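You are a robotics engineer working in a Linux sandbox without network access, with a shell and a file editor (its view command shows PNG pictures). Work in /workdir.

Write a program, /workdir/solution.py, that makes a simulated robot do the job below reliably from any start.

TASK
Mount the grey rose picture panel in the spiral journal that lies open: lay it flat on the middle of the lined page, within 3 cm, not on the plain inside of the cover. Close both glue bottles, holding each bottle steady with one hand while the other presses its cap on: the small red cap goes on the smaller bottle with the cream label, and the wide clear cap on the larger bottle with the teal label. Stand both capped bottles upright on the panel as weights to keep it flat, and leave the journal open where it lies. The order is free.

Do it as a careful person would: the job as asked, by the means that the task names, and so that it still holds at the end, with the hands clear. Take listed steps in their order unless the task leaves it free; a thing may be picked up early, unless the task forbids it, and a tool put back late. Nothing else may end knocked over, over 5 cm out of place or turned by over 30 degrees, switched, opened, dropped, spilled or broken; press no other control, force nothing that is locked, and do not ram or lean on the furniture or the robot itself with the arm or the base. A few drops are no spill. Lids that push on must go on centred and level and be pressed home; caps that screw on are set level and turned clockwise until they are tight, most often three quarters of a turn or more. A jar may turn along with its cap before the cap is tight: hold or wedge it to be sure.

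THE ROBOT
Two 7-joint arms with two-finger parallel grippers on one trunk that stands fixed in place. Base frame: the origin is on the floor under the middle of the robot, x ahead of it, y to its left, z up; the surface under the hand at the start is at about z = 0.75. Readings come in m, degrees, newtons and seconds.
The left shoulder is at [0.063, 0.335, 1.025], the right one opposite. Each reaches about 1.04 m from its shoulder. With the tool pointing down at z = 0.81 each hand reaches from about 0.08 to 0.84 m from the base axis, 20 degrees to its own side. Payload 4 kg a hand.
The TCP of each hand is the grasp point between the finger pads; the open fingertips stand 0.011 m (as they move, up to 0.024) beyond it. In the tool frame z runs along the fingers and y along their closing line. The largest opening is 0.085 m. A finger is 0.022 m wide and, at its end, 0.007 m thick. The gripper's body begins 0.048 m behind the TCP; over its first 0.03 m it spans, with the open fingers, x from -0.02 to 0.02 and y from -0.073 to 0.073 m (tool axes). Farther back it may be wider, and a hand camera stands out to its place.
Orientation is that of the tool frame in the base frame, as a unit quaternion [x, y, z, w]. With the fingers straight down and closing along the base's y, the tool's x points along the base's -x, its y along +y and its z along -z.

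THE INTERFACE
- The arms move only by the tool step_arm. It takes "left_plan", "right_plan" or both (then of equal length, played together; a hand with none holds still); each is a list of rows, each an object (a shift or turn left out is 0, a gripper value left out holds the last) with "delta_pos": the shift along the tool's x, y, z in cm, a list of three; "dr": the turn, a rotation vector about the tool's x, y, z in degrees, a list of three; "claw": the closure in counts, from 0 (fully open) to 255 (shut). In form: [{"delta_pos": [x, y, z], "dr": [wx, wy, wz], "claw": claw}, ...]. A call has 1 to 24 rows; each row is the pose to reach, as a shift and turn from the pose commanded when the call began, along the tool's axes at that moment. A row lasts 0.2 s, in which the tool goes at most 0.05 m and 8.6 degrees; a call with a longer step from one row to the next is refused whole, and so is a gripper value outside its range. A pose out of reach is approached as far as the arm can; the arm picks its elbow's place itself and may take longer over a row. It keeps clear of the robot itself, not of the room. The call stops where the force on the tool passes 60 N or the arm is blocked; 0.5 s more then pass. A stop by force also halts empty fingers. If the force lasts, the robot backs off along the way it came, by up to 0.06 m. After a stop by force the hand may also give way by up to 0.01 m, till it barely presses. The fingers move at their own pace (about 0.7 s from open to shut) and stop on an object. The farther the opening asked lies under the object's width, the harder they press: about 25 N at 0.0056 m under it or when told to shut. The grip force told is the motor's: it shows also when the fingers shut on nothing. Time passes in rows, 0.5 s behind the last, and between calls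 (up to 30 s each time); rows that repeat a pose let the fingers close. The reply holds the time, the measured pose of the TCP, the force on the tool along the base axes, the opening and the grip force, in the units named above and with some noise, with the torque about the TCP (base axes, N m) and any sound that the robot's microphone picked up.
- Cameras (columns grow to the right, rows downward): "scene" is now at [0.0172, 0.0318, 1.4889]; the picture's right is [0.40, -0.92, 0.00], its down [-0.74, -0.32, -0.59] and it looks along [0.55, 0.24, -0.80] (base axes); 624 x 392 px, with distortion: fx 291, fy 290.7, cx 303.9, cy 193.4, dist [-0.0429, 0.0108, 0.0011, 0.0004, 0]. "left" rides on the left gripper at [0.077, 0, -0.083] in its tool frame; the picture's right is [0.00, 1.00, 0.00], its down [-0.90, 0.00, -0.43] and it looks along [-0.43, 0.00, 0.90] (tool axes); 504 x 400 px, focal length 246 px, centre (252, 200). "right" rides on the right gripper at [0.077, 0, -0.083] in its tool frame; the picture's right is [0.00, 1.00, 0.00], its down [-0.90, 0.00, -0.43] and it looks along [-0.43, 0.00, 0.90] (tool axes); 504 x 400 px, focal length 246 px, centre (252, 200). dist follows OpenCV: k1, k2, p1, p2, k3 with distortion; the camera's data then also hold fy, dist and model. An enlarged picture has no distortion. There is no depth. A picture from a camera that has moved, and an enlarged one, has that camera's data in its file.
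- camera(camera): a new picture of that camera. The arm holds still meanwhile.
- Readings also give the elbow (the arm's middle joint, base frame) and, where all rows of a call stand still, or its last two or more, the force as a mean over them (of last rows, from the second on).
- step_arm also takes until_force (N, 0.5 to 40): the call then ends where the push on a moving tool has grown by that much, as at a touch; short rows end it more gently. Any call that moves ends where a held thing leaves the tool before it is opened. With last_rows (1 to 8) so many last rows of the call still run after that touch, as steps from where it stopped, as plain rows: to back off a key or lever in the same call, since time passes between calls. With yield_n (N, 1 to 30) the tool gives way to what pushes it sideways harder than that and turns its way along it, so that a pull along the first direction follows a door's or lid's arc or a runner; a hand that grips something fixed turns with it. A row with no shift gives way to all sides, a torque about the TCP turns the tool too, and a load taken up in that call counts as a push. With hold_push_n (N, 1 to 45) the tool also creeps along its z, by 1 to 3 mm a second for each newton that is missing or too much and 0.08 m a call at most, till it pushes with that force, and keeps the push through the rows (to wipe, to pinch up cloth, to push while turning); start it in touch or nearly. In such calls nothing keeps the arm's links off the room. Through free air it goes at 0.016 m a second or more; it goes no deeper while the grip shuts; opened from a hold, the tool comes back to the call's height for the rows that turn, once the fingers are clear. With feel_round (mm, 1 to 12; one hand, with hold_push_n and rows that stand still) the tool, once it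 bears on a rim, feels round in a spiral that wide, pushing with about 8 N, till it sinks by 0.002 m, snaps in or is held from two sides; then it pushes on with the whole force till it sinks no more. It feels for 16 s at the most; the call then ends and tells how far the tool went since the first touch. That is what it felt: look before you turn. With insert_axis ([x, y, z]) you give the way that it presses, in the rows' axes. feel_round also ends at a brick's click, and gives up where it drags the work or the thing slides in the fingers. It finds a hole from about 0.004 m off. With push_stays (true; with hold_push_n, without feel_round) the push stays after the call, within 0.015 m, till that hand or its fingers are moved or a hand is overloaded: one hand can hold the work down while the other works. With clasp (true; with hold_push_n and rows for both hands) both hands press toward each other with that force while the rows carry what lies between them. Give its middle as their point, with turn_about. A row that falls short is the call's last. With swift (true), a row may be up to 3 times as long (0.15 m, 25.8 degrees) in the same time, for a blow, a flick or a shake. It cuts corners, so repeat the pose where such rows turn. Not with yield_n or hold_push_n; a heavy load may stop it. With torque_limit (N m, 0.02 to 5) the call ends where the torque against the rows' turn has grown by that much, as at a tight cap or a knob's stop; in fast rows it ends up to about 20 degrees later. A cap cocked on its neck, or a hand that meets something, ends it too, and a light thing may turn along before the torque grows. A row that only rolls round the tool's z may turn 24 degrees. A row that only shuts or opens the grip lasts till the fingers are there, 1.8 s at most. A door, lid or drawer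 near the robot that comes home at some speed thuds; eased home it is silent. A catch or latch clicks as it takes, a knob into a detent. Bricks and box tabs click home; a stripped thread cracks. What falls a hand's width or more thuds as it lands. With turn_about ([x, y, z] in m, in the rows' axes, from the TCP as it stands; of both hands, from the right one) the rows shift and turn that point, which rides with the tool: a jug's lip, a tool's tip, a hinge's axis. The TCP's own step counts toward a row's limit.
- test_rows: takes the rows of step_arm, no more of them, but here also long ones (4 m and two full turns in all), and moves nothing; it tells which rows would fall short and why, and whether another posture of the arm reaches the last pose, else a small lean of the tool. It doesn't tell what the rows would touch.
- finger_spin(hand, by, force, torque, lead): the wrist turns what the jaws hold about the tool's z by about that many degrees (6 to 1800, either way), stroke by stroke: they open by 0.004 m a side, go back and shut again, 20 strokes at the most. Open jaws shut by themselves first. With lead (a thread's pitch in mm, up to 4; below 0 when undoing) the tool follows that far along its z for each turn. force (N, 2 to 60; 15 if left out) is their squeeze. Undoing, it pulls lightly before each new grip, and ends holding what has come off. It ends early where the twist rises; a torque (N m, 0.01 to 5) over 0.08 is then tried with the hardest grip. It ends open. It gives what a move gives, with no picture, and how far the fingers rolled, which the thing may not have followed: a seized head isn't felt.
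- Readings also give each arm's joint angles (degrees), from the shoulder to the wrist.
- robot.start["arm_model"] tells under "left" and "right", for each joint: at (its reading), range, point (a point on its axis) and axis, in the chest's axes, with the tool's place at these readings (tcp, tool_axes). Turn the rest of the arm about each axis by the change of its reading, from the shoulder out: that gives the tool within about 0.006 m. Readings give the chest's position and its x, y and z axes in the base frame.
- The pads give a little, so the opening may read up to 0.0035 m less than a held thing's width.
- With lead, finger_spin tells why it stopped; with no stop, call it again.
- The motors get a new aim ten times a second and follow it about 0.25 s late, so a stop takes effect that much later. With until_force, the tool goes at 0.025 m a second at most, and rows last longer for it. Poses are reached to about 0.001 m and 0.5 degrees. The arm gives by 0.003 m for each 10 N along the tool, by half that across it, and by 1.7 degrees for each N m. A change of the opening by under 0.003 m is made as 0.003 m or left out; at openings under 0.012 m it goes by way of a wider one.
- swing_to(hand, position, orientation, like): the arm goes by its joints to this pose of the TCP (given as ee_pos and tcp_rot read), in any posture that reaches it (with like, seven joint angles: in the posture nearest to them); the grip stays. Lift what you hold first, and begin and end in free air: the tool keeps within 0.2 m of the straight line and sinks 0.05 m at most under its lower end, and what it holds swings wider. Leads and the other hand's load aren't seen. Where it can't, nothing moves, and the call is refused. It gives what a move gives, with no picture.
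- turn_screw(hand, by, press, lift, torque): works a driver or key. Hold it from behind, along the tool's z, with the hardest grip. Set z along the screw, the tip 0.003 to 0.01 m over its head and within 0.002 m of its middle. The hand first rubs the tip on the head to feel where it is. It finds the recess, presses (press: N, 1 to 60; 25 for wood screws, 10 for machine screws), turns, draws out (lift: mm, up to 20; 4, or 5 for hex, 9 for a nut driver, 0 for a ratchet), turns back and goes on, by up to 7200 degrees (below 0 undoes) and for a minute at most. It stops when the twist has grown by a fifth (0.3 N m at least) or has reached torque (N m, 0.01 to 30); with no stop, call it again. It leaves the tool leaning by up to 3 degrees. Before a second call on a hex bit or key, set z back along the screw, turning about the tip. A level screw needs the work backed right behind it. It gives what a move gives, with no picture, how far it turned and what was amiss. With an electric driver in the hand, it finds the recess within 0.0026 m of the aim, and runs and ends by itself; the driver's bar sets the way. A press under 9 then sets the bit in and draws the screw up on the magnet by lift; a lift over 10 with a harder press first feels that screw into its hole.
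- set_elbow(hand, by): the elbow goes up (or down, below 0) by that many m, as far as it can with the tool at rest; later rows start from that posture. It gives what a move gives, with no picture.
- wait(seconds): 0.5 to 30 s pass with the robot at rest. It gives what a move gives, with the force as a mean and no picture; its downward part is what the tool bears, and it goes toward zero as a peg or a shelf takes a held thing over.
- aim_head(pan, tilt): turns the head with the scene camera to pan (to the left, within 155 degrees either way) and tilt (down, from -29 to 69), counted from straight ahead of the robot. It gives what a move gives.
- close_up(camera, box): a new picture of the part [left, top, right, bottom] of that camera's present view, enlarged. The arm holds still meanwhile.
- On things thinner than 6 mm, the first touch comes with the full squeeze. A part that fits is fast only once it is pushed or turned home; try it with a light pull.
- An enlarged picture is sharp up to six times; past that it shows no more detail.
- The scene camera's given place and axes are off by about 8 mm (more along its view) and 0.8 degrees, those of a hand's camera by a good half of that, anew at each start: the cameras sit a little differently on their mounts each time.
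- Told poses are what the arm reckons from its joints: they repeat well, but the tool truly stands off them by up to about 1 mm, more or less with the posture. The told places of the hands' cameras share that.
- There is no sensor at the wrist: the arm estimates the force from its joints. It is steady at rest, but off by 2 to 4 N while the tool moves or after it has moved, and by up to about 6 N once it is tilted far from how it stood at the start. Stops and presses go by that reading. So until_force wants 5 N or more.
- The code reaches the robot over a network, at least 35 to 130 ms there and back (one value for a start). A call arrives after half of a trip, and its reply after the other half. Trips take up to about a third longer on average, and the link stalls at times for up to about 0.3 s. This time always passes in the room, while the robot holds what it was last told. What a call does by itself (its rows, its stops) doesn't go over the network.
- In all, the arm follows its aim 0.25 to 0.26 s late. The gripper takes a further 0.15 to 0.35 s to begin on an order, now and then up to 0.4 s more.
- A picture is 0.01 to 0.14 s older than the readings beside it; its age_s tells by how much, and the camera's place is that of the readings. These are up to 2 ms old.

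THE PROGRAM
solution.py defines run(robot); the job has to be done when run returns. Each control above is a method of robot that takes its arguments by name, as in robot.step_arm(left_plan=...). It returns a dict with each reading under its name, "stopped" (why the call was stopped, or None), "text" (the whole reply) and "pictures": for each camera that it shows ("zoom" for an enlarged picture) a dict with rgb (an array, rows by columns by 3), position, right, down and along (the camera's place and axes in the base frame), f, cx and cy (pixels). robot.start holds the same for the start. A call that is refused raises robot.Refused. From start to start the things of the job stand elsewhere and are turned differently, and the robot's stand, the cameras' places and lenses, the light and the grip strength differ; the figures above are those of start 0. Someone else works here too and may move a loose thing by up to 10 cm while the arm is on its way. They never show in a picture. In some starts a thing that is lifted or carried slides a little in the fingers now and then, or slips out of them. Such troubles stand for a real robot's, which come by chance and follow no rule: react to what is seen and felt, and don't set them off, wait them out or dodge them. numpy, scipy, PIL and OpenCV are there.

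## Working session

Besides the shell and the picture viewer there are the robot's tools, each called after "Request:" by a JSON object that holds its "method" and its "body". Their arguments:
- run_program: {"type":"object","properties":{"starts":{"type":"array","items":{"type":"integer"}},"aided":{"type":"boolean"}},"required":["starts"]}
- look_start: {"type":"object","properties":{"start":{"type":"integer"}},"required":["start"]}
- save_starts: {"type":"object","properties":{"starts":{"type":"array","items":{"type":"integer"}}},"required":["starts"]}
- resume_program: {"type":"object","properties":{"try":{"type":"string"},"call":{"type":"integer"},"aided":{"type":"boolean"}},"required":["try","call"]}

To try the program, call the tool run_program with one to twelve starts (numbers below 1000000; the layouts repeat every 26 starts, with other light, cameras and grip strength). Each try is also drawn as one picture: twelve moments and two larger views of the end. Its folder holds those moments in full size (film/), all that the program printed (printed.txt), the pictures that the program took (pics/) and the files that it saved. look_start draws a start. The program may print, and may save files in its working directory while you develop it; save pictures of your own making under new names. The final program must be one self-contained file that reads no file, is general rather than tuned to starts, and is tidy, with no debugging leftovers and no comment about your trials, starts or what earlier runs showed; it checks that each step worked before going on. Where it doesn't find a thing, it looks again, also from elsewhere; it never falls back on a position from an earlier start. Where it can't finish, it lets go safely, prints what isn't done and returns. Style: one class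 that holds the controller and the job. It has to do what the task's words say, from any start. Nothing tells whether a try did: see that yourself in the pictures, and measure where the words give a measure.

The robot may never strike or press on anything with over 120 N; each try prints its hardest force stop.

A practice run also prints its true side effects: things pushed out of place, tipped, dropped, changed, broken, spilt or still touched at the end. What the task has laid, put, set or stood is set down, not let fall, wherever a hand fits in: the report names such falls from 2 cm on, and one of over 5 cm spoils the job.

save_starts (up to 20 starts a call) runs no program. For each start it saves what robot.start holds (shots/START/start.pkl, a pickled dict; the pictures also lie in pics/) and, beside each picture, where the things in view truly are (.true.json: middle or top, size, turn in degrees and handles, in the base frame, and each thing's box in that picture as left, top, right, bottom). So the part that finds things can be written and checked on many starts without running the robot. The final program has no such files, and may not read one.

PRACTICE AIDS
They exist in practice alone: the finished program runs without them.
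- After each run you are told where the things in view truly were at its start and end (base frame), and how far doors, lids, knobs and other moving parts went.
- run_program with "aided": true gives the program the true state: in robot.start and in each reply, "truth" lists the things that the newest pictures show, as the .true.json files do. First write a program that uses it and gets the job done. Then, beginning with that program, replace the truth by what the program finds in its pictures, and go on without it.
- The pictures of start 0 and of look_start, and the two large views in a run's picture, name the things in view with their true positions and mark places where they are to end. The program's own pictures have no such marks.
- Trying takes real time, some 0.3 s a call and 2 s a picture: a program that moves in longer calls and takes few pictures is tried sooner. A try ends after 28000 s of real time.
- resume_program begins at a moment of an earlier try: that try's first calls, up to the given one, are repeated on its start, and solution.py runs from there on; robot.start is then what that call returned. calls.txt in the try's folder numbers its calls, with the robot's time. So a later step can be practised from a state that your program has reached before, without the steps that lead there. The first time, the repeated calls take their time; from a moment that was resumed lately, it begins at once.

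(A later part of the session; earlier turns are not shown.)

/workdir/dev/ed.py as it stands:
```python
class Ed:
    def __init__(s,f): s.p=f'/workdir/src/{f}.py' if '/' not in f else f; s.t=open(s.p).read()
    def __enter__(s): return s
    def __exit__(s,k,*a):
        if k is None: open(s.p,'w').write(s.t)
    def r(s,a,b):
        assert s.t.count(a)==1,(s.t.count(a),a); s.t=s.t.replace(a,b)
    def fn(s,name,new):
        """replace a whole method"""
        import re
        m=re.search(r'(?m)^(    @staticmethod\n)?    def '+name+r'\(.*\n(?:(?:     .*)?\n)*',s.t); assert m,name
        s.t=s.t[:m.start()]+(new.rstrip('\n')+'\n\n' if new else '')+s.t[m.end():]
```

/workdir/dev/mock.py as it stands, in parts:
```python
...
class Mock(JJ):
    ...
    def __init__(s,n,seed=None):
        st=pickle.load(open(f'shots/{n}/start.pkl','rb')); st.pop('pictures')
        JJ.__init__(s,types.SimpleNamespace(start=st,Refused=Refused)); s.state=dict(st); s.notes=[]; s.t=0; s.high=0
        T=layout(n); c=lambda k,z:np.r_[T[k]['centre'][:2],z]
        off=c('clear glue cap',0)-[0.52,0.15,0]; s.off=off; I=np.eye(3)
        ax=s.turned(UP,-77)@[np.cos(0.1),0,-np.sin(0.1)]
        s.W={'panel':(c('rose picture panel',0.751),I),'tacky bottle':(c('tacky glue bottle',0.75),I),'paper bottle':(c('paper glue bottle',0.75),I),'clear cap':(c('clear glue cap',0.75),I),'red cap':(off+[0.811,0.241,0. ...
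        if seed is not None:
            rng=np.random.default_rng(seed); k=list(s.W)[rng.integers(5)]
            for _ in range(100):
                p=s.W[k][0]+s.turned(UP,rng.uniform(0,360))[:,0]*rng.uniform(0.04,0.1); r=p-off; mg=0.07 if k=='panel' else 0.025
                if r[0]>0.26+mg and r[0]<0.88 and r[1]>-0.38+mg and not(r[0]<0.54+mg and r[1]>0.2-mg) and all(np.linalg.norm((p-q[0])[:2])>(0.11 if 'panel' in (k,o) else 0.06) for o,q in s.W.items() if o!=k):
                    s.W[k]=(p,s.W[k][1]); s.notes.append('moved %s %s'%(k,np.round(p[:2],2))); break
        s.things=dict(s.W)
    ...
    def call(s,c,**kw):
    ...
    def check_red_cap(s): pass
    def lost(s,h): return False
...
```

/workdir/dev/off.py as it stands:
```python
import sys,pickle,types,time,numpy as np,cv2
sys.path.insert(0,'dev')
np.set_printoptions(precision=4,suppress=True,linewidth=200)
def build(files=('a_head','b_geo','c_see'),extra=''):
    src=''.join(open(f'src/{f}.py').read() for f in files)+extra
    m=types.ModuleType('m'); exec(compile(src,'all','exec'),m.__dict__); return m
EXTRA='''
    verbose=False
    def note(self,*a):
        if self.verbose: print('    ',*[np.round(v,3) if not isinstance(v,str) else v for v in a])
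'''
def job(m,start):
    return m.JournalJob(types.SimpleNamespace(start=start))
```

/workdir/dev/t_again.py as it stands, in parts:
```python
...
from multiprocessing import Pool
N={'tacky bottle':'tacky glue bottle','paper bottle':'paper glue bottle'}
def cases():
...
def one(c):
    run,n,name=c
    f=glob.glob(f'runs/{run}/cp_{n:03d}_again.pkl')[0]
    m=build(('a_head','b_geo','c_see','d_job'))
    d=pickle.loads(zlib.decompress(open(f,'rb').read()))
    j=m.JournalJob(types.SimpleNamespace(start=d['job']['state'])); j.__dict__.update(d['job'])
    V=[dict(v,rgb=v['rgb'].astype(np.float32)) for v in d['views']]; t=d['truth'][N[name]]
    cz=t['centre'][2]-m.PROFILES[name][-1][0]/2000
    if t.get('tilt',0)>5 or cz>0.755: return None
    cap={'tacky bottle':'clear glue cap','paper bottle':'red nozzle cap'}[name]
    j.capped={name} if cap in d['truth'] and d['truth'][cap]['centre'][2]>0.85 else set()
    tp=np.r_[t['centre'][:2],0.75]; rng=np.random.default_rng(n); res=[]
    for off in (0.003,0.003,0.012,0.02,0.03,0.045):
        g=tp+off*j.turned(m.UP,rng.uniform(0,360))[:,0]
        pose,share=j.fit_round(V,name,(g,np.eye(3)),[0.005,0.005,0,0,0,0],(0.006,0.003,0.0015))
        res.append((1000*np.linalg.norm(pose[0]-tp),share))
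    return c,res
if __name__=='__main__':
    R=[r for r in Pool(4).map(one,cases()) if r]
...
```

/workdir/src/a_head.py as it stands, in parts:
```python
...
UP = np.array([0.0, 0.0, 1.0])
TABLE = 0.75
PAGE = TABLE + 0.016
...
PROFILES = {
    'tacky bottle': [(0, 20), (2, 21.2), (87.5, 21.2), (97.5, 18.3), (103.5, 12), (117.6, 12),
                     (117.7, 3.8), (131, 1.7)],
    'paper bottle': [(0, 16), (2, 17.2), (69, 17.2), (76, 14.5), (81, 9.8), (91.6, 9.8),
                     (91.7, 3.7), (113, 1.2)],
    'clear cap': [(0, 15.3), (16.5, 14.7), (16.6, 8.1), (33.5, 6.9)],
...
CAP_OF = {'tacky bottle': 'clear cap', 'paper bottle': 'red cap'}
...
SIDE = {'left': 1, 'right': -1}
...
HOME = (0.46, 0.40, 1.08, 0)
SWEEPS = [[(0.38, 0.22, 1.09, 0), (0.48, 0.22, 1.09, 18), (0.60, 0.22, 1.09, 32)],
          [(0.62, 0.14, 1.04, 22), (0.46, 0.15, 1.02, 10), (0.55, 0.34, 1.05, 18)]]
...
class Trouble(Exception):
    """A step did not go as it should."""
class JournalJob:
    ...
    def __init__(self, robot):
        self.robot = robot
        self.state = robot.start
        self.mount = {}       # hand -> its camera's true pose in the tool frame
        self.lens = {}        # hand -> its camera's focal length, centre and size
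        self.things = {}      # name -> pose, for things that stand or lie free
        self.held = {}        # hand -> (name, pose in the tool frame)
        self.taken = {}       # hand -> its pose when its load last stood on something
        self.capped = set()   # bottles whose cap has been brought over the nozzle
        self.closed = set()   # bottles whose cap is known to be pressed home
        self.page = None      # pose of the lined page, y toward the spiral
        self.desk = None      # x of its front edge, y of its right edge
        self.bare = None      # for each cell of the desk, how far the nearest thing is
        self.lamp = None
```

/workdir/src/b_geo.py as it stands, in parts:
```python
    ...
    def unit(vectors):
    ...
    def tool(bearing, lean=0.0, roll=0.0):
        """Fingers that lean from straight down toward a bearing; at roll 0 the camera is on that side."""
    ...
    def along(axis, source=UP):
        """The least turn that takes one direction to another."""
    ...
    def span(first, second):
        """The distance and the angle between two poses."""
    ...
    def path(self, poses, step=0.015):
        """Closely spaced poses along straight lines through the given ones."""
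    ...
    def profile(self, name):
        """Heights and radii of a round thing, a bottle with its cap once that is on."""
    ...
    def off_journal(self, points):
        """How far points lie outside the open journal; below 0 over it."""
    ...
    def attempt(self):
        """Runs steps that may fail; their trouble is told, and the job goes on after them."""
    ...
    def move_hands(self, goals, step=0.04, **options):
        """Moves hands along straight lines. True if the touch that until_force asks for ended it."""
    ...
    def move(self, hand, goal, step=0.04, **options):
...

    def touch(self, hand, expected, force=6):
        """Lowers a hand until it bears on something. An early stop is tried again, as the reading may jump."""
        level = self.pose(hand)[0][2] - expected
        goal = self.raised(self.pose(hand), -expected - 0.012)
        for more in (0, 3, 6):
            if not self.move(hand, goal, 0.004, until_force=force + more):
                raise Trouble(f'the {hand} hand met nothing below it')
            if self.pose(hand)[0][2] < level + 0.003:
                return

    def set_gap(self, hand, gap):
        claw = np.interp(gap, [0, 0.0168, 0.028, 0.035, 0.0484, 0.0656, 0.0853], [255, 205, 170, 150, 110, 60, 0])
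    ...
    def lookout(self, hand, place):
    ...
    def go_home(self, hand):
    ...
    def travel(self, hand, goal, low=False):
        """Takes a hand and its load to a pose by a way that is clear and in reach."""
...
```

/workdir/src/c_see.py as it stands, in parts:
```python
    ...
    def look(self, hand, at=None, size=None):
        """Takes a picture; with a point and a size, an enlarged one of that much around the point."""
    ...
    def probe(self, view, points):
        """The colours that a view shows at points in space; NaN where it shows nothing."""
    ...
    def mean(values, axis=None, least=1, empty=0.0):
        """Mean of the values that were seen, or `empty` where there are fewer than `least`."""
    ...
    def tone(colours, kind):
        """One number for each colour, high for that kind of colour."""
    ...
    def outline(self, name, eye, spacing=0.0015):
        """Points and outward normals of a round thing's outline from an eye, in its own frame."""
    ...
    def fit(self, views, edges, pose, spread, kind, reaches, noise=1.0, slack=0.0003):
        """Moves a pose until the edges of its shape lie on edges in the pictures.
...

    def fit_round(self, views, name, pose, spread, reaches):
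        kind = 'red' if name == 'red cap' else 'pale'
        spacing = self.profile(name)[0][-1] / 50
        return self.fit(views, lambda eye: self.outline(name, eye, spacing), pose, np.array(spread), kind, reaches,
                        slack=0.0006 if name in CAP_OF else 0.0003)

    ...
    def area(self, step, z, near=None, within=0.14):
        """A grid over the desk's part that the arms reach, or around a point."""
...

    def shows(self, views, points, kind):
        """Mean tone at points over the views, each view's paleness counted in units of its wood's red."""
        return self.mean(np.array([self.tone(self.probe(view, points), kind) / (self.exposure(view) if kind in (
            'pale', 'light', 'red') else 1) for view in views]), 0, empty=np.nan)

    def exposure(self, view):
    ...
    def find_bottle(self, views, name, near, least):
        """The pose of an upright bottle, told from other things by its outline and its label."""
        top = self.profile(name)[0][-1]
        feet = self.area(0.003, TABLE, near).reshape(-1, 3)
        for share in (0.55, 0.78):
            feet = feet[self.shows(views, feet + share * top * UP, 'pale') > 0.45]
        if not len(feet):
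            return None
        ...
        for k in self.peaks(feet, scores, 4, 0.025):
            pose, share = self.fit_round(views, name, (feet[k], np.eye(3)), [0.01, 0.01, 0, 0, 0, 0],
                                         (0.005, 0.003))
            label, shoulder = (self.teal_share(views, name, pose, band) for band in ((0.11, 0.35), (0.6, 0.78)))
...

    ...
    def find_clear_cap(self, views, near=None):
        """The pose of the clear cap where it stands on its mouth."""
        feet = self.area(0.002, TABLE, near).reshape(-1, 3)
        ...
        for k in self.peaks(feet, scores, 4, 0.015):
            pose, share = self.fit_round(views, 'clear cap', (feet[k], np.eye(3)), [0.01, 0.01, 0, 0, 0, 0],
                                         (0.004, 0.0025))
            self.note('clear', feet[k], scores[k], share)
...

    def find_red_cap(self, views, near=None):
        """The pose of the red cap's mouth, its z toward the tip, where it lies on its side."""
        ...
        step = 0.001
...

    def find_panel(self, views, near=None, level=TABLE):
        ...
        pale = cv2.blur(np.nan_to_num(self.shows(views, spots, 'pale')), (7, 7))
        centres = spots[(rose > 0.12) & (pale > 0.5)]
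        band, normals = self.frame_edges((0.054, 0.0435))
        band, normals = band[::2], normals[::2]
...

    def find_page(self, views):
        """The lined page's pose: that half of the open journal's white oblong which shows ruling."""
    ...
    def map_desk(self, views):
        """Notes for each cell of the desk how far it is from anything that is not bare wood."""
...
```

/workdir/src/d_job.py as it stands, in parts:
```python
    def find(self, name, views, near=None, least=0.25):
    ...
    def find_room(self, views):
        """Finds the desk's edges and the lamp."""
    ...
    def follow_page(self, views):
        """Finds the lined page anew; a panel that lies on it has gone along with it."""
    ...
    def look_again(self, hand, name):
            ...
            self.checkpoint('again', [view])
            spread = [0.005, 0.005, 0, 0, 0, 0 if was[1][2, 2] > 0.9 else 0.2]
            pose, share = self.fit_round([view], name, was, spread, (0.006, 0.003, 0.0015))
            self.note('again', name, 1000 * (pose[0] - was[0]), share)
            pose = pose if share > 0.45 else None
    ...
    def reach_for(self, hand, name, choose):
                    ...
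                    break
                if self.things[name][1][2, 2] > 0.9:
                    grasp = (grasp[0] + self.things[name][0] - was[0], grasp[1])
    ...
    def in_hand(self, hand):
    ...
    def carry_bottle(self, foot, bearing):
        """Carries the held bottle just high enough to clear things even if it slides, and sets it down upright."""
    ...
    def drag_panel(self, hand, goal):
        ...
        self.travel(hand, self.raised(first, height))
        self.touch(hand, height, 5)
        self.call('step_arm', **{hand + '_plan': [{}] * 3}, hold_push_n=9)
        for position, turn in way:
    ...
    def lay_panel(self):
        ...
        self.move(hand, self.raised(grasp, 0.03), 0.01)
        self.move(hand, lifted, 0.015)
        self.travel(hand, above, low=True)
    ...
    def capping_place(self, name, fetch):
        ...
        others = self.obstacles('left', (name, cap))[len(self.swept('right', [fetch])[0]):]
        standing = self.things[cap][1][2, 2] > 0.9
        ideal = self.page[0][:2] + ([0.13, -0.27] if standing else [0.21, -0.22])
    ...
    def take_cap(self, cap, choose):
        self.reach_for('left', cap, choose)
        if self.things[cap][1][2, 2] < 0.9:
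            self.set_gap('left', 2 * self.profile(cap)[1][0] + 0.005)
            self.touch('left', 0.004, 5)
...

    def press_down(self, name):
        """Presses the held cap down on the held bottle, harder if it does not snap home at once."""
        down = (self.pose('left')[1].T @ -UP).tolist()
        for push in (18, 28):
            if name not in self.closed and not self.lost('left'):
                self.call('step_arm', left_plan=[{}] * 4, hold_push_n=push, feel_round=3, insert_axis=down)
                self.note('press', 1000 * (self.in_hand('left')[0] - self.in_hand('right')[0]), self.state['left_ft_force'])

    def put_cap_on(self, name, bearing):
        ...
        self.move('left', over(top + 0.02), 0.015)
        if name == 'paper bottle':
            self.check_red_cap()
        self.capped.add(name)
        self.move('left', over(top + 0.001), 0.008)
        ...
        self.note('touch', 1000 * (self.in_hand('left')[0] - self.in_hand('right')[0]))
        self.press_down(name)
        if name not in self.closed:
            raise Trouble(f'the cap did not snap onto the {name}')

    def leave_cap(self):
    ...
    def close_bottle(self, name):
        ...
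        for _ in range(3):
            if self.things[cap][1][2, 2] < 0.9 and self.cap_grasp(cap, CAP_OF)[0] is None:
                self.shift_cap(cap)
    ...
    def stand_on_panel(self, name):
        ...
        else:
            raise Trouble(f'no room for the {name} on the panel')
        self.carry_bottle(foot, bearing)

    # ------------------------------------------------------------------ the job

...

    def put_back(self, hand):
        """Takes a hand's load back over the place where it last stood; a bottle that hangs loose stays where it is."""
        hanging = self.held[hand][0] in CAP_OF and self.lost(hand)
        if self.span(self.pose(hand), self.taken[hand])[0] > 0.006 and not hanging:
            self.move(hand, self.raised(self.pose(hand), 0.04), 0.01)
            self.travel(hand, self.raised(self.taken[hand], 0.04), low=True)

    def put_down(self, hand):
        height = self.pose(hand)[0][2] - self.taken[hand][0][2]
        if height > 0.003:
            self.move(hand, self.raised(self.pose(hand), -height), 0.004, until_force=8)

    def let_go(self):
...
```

View /workdir/v/a.png

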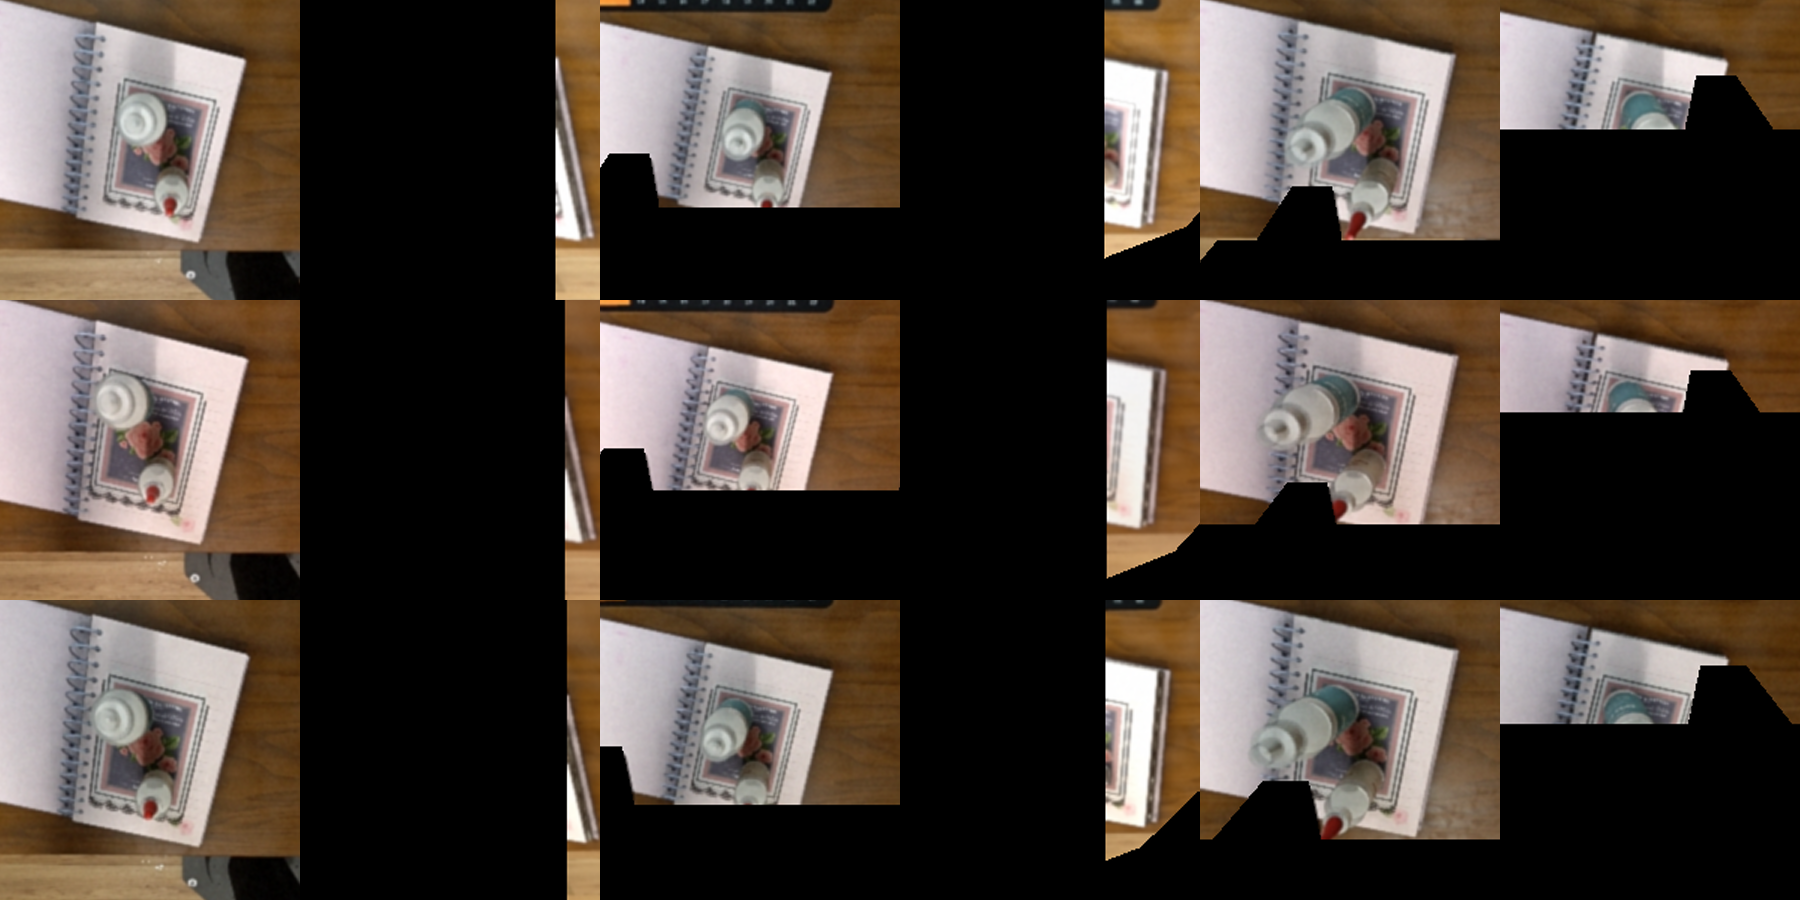

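```bash
cd /workdir; cat > /tmp/e3.py <<'E'
import sys; sys.path.insert(0,'dev')
from ed import Ed
with Ed('a_head') as e:
    e.r("""        self.page = None  ""","""        self.weighted = False  # whether a bottle has been stood on the panel
        self.page = None  """)
with Ed('b_geo') as e:
    e.fn('touch','''    def touch(self, hand, expected, force=6):
        """Lowers a hand until it bears on something, if it does. An early stop is tried again: the reading may jump."""
        level = self.pose(hand)[0][2] - expected
        goal = self.raised(self.pose(hand), -expected - 0.012)
        for more in (0, 3, 6):
            if not self.move(hand, goal, 0.004, until_force=force + more):
                return False
            if self.pose(hand)[0][2] < level + 0.003:
                break
        return True
''')
    e.r('''    @staticmethod
    def raised(pose, by):''','''    @staticmethod
    def upright(pose):
        return pose[1][2, 2] > 0.9

    @staticmethod
    def raised(pose, by):''')
with Ed('c_see') as e:
    e.r('''    def fit_round(self, views, name, pose, spread, reaches):
        kind = 'red' if name == 'red cap' else 'pale'
        spacing = self.profile(name)[0][-1] / 50
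        return self.fit(views, lambda eye: self.outline(name, eye, spacing), pose, np.array(spread), kind, reaches,
''','''    def fit_round(self, views, name, pose, doubt, reaches):
        """Fits a bottle or cap, which may shift over the desk and, where it lies, turn on it."""
        kind = 'red' if name == 'red cap' else 'pale'
        spacing = self.profile(name)[0][-1] / 50
        spread = np.array([doubt, doubt, 0, 0, 0, 0 if self.upright(pose) else 0.25])
        return self.fit(views, lambda eye: self.outline(name, eye, spacing), pose, spread, kind, reaches,
''')
    e.r('''    def shows(self, views, points, kind):
        """Mean tone at points over the views, each view's paleness counted in units of its wood's red."""
        return self.mean(np.array([self.tone(self.probe(view, points), kind) / (self.exposure(view) if kind in (
            'pale', 'light', 'red') else 1) for view in views]), 0, empty=np.nan)
''','''    def tones(self, views, points, kind):
        """Each view's tone at points; brightness is counted in units of the red of that view's wood."""
        scales = [self.exposure(view) if kind in ('pale', 'red') else 1 for view in views]
        return np.array([self.tone(self.probe(view, points), kind) / scale for view, scale in zip(views, scales)])

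    def shows(self, views, points, kind):
        """The mean tone at points over the views that show them."""
        return self.mean(self.tones(views, points, kind), 0, empty=np.nan)
''')
    e.r('''        for share in (0.55, 0.78):
            feet = feet[self.shows(views, feet + share * top * UP, 'pale') > 0.45]
''','''        feet = feet[self.off_journal(feet) > 0]
        for share in (0.55, 0.78):
            feet = feet[np.fmin.reduce(self.tones(views, feet + share * top * UP, 'pale')) > 0.45]
''')
    e.r('''            pose, share = self.fit_round(views, name, (feet[k], np.eye(3)), [0.01, 0.01, 0, 0, 0, 0],
                                         (0.005, 0.003))''','''            pose, share = self.fit_round(views, name, (feet[k], np.eye(3)), 0.01, (0.005, 0.003))''')
    e.r('''            pose, share = self.fit_round(views, 'clear cap', (feet[k], np.eye(3)), [0.01, 0.01, 0, 0, 0, 0],
                                         (0.004, 0.0025))''','''            pose, share = self.fit_round(views, 'clear cap', (feet[k], np.eye(3)), 0.01, (0.004, 0.0025))''')
    e.fn('find_red_cap','''    def lying_red_cap(self, middle, way):
        """The pose of the red cap when it lies about a point with its tip that way."""
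        way = self.unit(way * [1, 1, 0])
        return np.r_[(middle - 0.0126 * way)[:2], TABLE + 0.009], self.along(self.unit(way - 0.1 * UP))

    def find_red_cap(self, views, near=None):
        """The pose of the red cap's mouth, its z toward the tip, where it lies on its side or stands."""
        step, guesses = 0.001, []
        spots = self.area(step, TABLE + 0.008, near)
        for view in views:
            red = np.nan_to_num(self.tone(self.probe(view, spots), 'redness')) > 92
            _, labels, stats, _ = cv2.connectedComponentsWithStats(red.astype(np.uint8))
            for label in np.flatnonzero(np.abs(stats[:, cv2.CC_STAT_AREA] * step ** 2 - 4.7e-4) < 3.3e-4):
                blob = spots[labels == label]
                middle, ray = blob.mean(0), view['eye'] - blob.mean(0)
                _, sizes, axes = np.linalg.svd(blob - middle, full_matrices=False)
                if 0.004 < sizes[0] / np.sqrt(len(blob)) < 0.0125:
                    guesses += [self.lying_red_cap(middle, side * axes[0]) for side in (1, -1)]
                    guesses.append((middle + 0.005 * ray / ray[2] - 0.013 * UP, np.eye(3)))
        fits = [self.fit_round(views, 'red cap', guess, 0.01, (0.004, 0.002, 0.0015)) for guess in guesses]
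        self.note('red', *[v for pose, share in fits for v in (pose[0][:2], pose[1][2, 2], share)][:36])
        pose, share = max(fits, key=lambda fit: fit[1], default=(None, 0))
        return pose if share > 0.45 else None

    def closer_red_cap(self, pose):
        """Tells from an enlarged picture which end of the lying red cap is its mouth."""
        middle = pose[0] + 0.0126 * pose[1][:, 2]
        views = [self.look('left', middle, 0.1)]
        fits = [self.fit_round(views, 'red cap', self.lying_red_cap(middle, side * pose[1][:, 2]), 0.01,
                               (0.004, 0.002, 0.0015)) for side in (1, -1)]
        self.note('closer', fits[0][1], fits[1][1])
        closer, share = max(fits, key=lambda fit: fit[1])
        return closer if share > 0.5 else pose
''')
    e.r('''        centres = spots[(rose > 0.12) & (pale > 0.5)]
''','''        centres = spots[(rose > 0.12) & (pale > 0.5) & ((self.off_journal(spots) < 0) == (level == PAGE))]
''')
with Ed('d_job') as e:
    e.fn('survey','''    def look_from(self, poses):
        """A picture from each hand at its pose, or from as near to it as the hand gets."""
        with self.attempt():
            self.move_hands(poses)
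        return [self.look(hand) for hand in poses]

    def journal_views(self):
        """Slanting views of the journal from both sides, which show the labels and caps of bottles on it."""
        turns = {hand: self.tool(-80 * side, 50) for hand, side in SIDE.items()}
        return self.look_from({hand: (self.page[0] + 0.25 * UP - 0.35 * turn[:, 2] * [1, 1, 0], turn)
                               for hand, turn in turns.items()})

    def survey(self):
        """Looks over the desk with both hands' cameras, also from elsewhere, until all things are found."""
        for hand in SIDE:
            self.go_home(hand)
        views, found = self.journal_views() if self.capped else [], {}
        wanted = [*CAP_OF] + [cap for name, cap in CAP_OF.items() if name not in self.capped]
        for sweep, least in zip(SWEEPS, (0.42, 0.25)):
            for place in sweep:
                views += self.look_from({hand: self.lookout(hand, place) for hand in SIDE})
            self.checkpoint('survey', views)
            if self.desk is None:
                self.find_room(views)
            self.follow_page(views)
            if self.desk is None or self.page is None:
                continue
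            for name in wanted:
                found[name] = found.get(name) or self.find(name, views, None, least)
            found['panel'] = self.things['panel'] if self.weighted else found.get('panel') or self.find('panel', views)
            if all(found.values()):
                break
        if found.get('red cap') and not self.upright(found['red cap']):
            found['red cap'] = self.closer_red_cap(found['red cap'])
        self.move_hands({hand: self.lookout(hand, HOME) for hand in SIDE})
        if not found:
            raise Trouble('the journal or the edges of the desk were not found')
        self.things = {name: pose for name, pose in found.items() if pose}
        self.map_desk(views)
        self.note('survey', self.page[0], *[v for name, pose in self.things.items() for v in (name, pose[0])])
''')
    e.r('''            spread = [0.005, 0.005, 0, 0, 0, 0 if was[1][2, 2] > 0.9 else 0.2]
            pose, share = self.fit_round([view], name, was, spread, (0.006, 0.003, 0.0015))
''','''            pose, share = self.fit_round([view], name, was, 0.005, (0.006, 0.003, 0.0015))
''')
    e.r("if self.things[name][1][2, 2] > 0.9:","if self.upright(self.things[name]):")
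    e.r("standing = self.things[cap][1][2, 2] > 0.9","standing = self.upright(self.things[cap])")
    e.r("        if self.things[cap][1][2, 2] < 0.9:\n","        if not self.upright(self.things[cap]):\n")
    e.r("if self.things[cap][1][2, 2] < 0.9 and self.cap_grasp","if not self.upright(self.things[cap]) and self.cap_grasp")
    e.r('''        self.touch(hand, height, 5)
''','''        if not self.touch(hand, height, 5):
            raise Trouble('the fingertips did not meet the panel')
''')
    e.r("self.move(hand, lifted, 0.015)","self.travel(hand, lifted, low=True)")
    e.fn('press_down','''    def press_down(self, name):
        """Presses the held cap down on the held bottle, harder if it does not snap home at once."""
        for push in (14, 24):
            self.move('left', self.raised(self.pose('left'), -0.016), 0.0016, until_force=push)
            self.note('press', 1000 * (self.in_hand('left')[0] - self.in_hand('right')[0]), self.state['left_ft_force'])
            if name in self.closed:
                return
''')
    e.r('''        if name == 'paper bottle':
            self.check_red_cap()
''','''        if self.pose('left')[1][2, 2] > -0.7:
            self.check_red_cap()
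''')
    e.r('''        self.press_down(name)
        if name not in self.closed:
            raise Trouble(f'the cap did not snap''','''        if (self.in_hand('left')[0] - self.in_hand('right')[0])[2] > seat + 0.005:
            down = self.pose('left')[1].T @ -UP
            self.call('step_arm', left_plan=[{}] * 4, hold_push_n=12, feel_round=3, insert_axis=down.tolist())
        self.press_down(name)
        if name not in self.closed:
            raise Trouble(f'the cap did not snap''')
    e.r('''        self.press_down(name)
        if not self.lost('left'):
            self.closed.add(name)
''','''        self.press_down(name)
        self.closed.add(name)
''')
    e.r('''            raise Trouble(f'no room for the {name} on the panel')
        self.carry_bottle(foot, bearing)
''','''            raise Trouble(f'no room for the {name} on the panel')
        self.carry_bottle(foot, bearing)
        self.weighted = True
''')
    e.fn('put_back','''    def put_back(self, hand):
        """Takes a hand's load back over the place where it last stood; a bottle that hangs loose stays where it is."""
        name, (place, turn) = self.held[hand][0], self.taken[hand]
        if self.span(self.pose(hand), self.taken[hand])[0] < 0.006 or name in CAP_OF and self.lost(hand):
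            return
        height = self.pose(hand)[0][2] - place[2]
        rise = 0.05 if hand == 'left' else max(0.04 - height, 0.005)
        self.move(hand, self.raised(self.pose(hand), rise), 0.01)
        self.capped -= {bottle for bottle, cap in CAP_OF.items() if cap == name and not self.lost(hand)}
        self.travel(hand, self.raised((place, turn), height + rise), low=True)
''')
    e.fn('put_down','''    def put_down(self, hand):
        height = self.pose(hand)[0][2] - self.taken[hand][0][2]
        if height > 0.003:
            self.move(hand, self.raised(self.pose(hand), -height), 0.004, until_force=8)
''')
E
python3 /tmp/e3.py; sed -i 's/\[0.005,0.005,0,0,0,0\]/0.005/' dev/t_again.py
cat > dev/t_survey.py <<'E'
"""all finders on saved surveys: t_survey.py 'glob' [names]"""
import sys,re; sys.path.insert(0,'dev')
from cp import *
from multiprocessing import Pool
N={'panel':'rose picture panel','tacky bottle':'tacky glue bottle','paper bottle':'paper glue bottle','clear cap':'clear glue cap','red cap':'red nozzle cap'}
m=build(('a_head','b_geo','c_see','d_job'))
class J(m.JournalJob):
    def note(s,*a): s.notes.append(a)
    def checkpoint(s,*a): pass
def one(f):
    d=pickle.loads(zlib.decompress(open(f,'rb').read())); T=d['truth']
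    j=J(types.SimpleNamespace(start=d['job']['state'])); j.__dict__.update(d['job']); j.notes=[]
    V=[dict(v,rgb=v['rgb'].astype(np.float32)) for v in d['views']]
    if j.desk is None: j.find_room(V)
    j.page=j.find_page(V) or j.page; out=[]
    j.capped={b for b,c in m.CAP_OF.items() if N[c] in T and T[N[c]]['centre'][2]>0.85}
    for name in (sys.argv[2].split(',') if len(sys.argv)>2 else N):
        if name in [m.CAP_OF[b] for b in j.capped]: continue
        j.notes=[]; t0=time.time(); p=j.find(name,V,None,0.25); t=T.get(N[name])
        c=None if p is None else p[0]+p[1][:,2]*(0 if name=='panel' else m.PROFILES[name][-1][0]/2000)
        if t is None and name=='red cap': t={'centre':np.r_[j.page[0][:2]+[0.404,-0.075],0.758]}
        err=None if p is None or t is None else 1000*np.linalg.norm(c-t['centre'])
        out.append((name,err,t and t['centre'],c,j.notes,time.time()-t0))
    return f,len(V),out
if __name__=='__main__':
    F=[]
    for pat in sys.argv[1].split(','):
        for d in sorted(glob.glob('runs/'+pat+'*')): F+=sorted(glob.glob(d+'/cp_*survey.pkl'))[:6]
    R=Pool(2).map(one,F); pickle.dump(R,open('/tmp/survey.pkl','wb'))
    for name in N:
        E=[(f,n,o) for f,n,out in R for o in out if o[0]==name]
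        if not E: continue
        e=[o[1] for f,n,o in E if o[1] is not None]
        print(name,len(E),'err',np.percentile(e,[50,90,100]).round(1),'cpu %.1f'%max(o[5] for f,n,o in E))
        for f,n,o in E:
            if o[1] is None or o[1]>8: print('   ',f[5:-11],n,o[1] and round(o[1]),o[2],o[3] if o[3] is None else o[3].round(3))
E
time python3 dev/t_survey.py 022
```

```text
panel 58 err [ 4.7  8.4 17.7] cpu 10.8
    022_start16/cp_256 6 11 [0.407, 0.253, 0.766] [0.418 0.251 0.767]
    022_start17/cp_273 6 9 [0.404, 0.245, 0.766] [0.413 0.243 0.767]
    022_start19/cp_082 6 8 [0.409, 0.253, 0.766] [0.417 0.254 0.767]
    022_start19/cp_150 6 9 [0.409, 0.253, 0.766] [0.417 0.253 0.767]
    022_start19/cp_254 6 15 [0.409, 0.253, 0.766] [0.424 0.251 0.767]
    022_start19/cp_263 12 9 [0.409, 0.253, 0.766] [0.418 0.254 0.767]
    022_start21/cp_246 6 18 [0.36, 0.303, 0.766] [0.376 0.31  0.767]
tacky bottle 58 err [2.4 4.2 5.2] cpu 1.9
    022_start13/cp_138 6 None [0.493, 0.265, 0.832] None
    022_start13/cp_243 6 None [0.493, 0.265, 0.832] None
    022_start16/cp_152 6 None [0.446, 0.266, 0.832] None
    022_start16/cp_256 6 None [0.446, 0.266, 0.832] None
    022_start17/cp_169 6 None [0.441, 0.255, 0.832] None
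    022_start17/cp_273 6 None [0.441, 0.255, 0.832] None
    022_start19/cp_150 6 None [0.454, 0.266, 0.832] None
    022_start19/cp_254 6 None [0.454, 0.266, 0.832] None
    022_start20/cp_173 6 None [0.454, 0.272, 0.832] None
paper bottle 58 err [  2.4   3.8 478.8] cpu 1.8
    022_start17/cp_273 6 479 [0.372, 0.231, 0.823] [ 0.585 -0.198  0.807]
clear cap 34 err [1.7 3.9 4.8] cpu 3.4
red cap 49 err [  2.6   4.6 146.1] cpu 3.2
    022_start18/cp_014 6 146 [0.8412 0.2687 0.758 ] [0.811 0.126 0.758]
real	3m14.322s
user	5m25.918s
sys	0m3.592s
```

```bash
cd /workdir; ls; ls src dev runs; wc -l src/*; cat src/a_head.py
```

```text
dev
pics
runs
shots
solution.py
src
src_018
src_019
start0
v
dev:
base0.py
base1.py
cal1.py
cal2.py
cal3.py
cp.py
ed.py
ev.py
f1.py
lay.py
lg.sh
m1.py
m2.py
mk.py
mkc.sh
mock.py
montage.py
off.py
s1.py
summ.py
t1.py
t2.py
t3.py
t_again.py
t_ik.py
t_map.py
t_see.py
t_survey.py
vis.py
why.py

runs:
003_start0
004_start0
005_start0
006_start0
007_start0
008_start0
009_start0
009_start1
009_start10
009_start11
009_start2
009_start3
009_start4
009_start5
009_start6
009_start7
009_start8
009_start9
010_start0
010_start1
010_start5
011_start0
011_start5
012_start0
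013_start0
014_start0
015_start0
016_start0
017_start0
018_start1
018_start2
018_start3
018_start4
019_start1
019_start10
019_start11
019_start5
019_start6
019_start7
019_start8
019_start9
020_start10
021_start10
022_start12
022_start13
022_start14
022_start15
022_start16
022_start17
022_start18
022_start19
022_start20
022_start21

src:
a_head.py
b_geo.py
c_see.py
d_job.py
   74 src/a_head.py
  324 src/b_geo.py
  459 src/c_see.py
  605 src/d_job.py
 1462 total
"""Lays the rose panel on the journal's lined page, caps both glue bottles and stands them on it."""
from contextlib import contextmanager
from itertools import product

import cv2
import numpy as np
from scipy.optimize import least_squares
from scipy.spatial.distance import cdist
from scipy.spatial.transform import Rotation

UP = np.array([0.0, 0.0, 1.0])
TABLE = 0.75
PAGE = TABLE + 0.016
CLUTTER = TABLE + 0.014           # flat odds and ends on the desk stay below this
CRUISE = TABLE + 0.18             # all but the lamp stays below this
PAGE_HALF = (0.0985, 0.0735)      # along the spiral, and toward it
PANEL_HALF = (0.070, 0.053)

# Round things as (height over the foot or mouth, radius) in mm.
PROFILES = {
    'tacky bottle': [(0, 20), (2, 21.2), (87.5, 21.2), (97.5, 18.3), (103.5, 12), (117.6, 12),
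                     (117.7, 3.8), (131, 1.7)],
    'paper bottle': [(0, 16), (2, 17.2), (69, 17.2), (76, 14.5), (81, 9.8), (91.6, 9.8),
                     (91.7, 3.7), (113, 1.2)],
    'clear cap': [(0, 15.3), (16.5, 14.7), (16.6, 8.1), (33.5, 6.9)],
    'red cap': [(0, 6.8), (7, 6.35), (17.5, 4.3), (23.5, 4.45), (28, 3.5)],
}
CAP_OF = {'tacky bottle': 'clear cap', 'paper bottle': 'red cap'}
LEAST_GAP = {'panel': 0.0007, 'tacky bottle': 0.038, 'paper bottle': 0.029, 'clear cap': 0.010, 'red cap': 0.008}
OPENING = {'panel': 0.028, 'tacky bottle': 0.070, 'paper bottle': 0.062, 'clear cap': 0.035, 'red cap': 0.026}
HOLD_HEIGHT = {'tacky bottle': 0.066, 'paper bottle': 0.054}
SEAT_HEIGHT = {'tacky bottle': 0.103, 'paper bottle': 0.0916}   # of the cap's mouth, pressed home
# A capped bottle's coloured part: the colour, its least tone, and its bottom, top and radius.
MARK = {'tacky bottle': ('teal', 0.07, 0.011, 0.064, 0.021), 'paper bottle': ('redness', 100, 0.092, 0.119, 0.005)}
ON_PANEL = {'tacky bottle': (0.032, 0.019, 0.0), 'paper bottle': (-0.032, -0.019, 0.0)}

# The hand camera's nominal place and axes (right, down, along) in the tool frame.
CAMERA_AT = np.array([0.0769, 0.0, -0.0834])
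CAMERA_AXES = np.array([[0, 1, 0], [-0.9026, 0, -0.4304], [-0.4304, 0, 0.9026]]).T
SIDE = {'left': 1, 'right': -1}
SHOULDER = {hand: np.array([0.061, 0.335 * side, 1.025]) for hand, side in SIDE.items()}
UPPER_ARM, FOREARM, WRIST = 0.4208, 0.3143, 0.3095
POSTURES = {'down': [0, 30, 0, 90, 0, 60, 0], 'level': [0, 35, 0, 115, 0, -50, 0]}   # by how the fingers point

# Poses to look at the desk from, as the left hand's x, y and z and the fingers' lean.
HOME = (0.46, 0.40, 1.08, 0)
SWEEPS = [[(0.38, 0.22, 1.09, 0), (0.48, 0.22, 1.09, 18), (0.60, 0.22, 1.09, 32)],
          [(0.62, 0.14, 1.04, 22), (0.46, 0.15, 1.02, 10), (0.55, 0.34, 1.05, 18)]]
ROUNDS = 16   # of looking and acting; a job without troubles takes four


class Trouble(Exception):
    """A step did not go as it should."""


class JournalJob:
    """Controller and job. A pose is a pair (position, rotation matrix) in the base frame."""

    def __init__(self, robot):
        self.robot = robot
        self.state = robot.start
        self.mount = {}       # hand -> its camera's true pose in the tool frame
        self.lens = {}        # hand -> its camera's focal length, centre and size
        self.things = {}      # name -> pose, for things that stand or lie free
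        self.held = {}        # hand -> (name, pose in the tool frame)
        self.taken = {}       # hand -> its pose when its load last stood on something
        self.capped = set()   # bottles whose cap has been brought over the nozzle
        self.closed = set()   # bottles whose cap is known to be pressed home
        self.weighted = False  # whether a bottle has been stood on the panel
        self.page = None      # pose of the lined page, y toward the spiral
        self.desk = None      # x of its front edge, y of its right edge
        self.bare = None      # for each cell of the desk, how far the nearest thing is
        self.lamp = None
```

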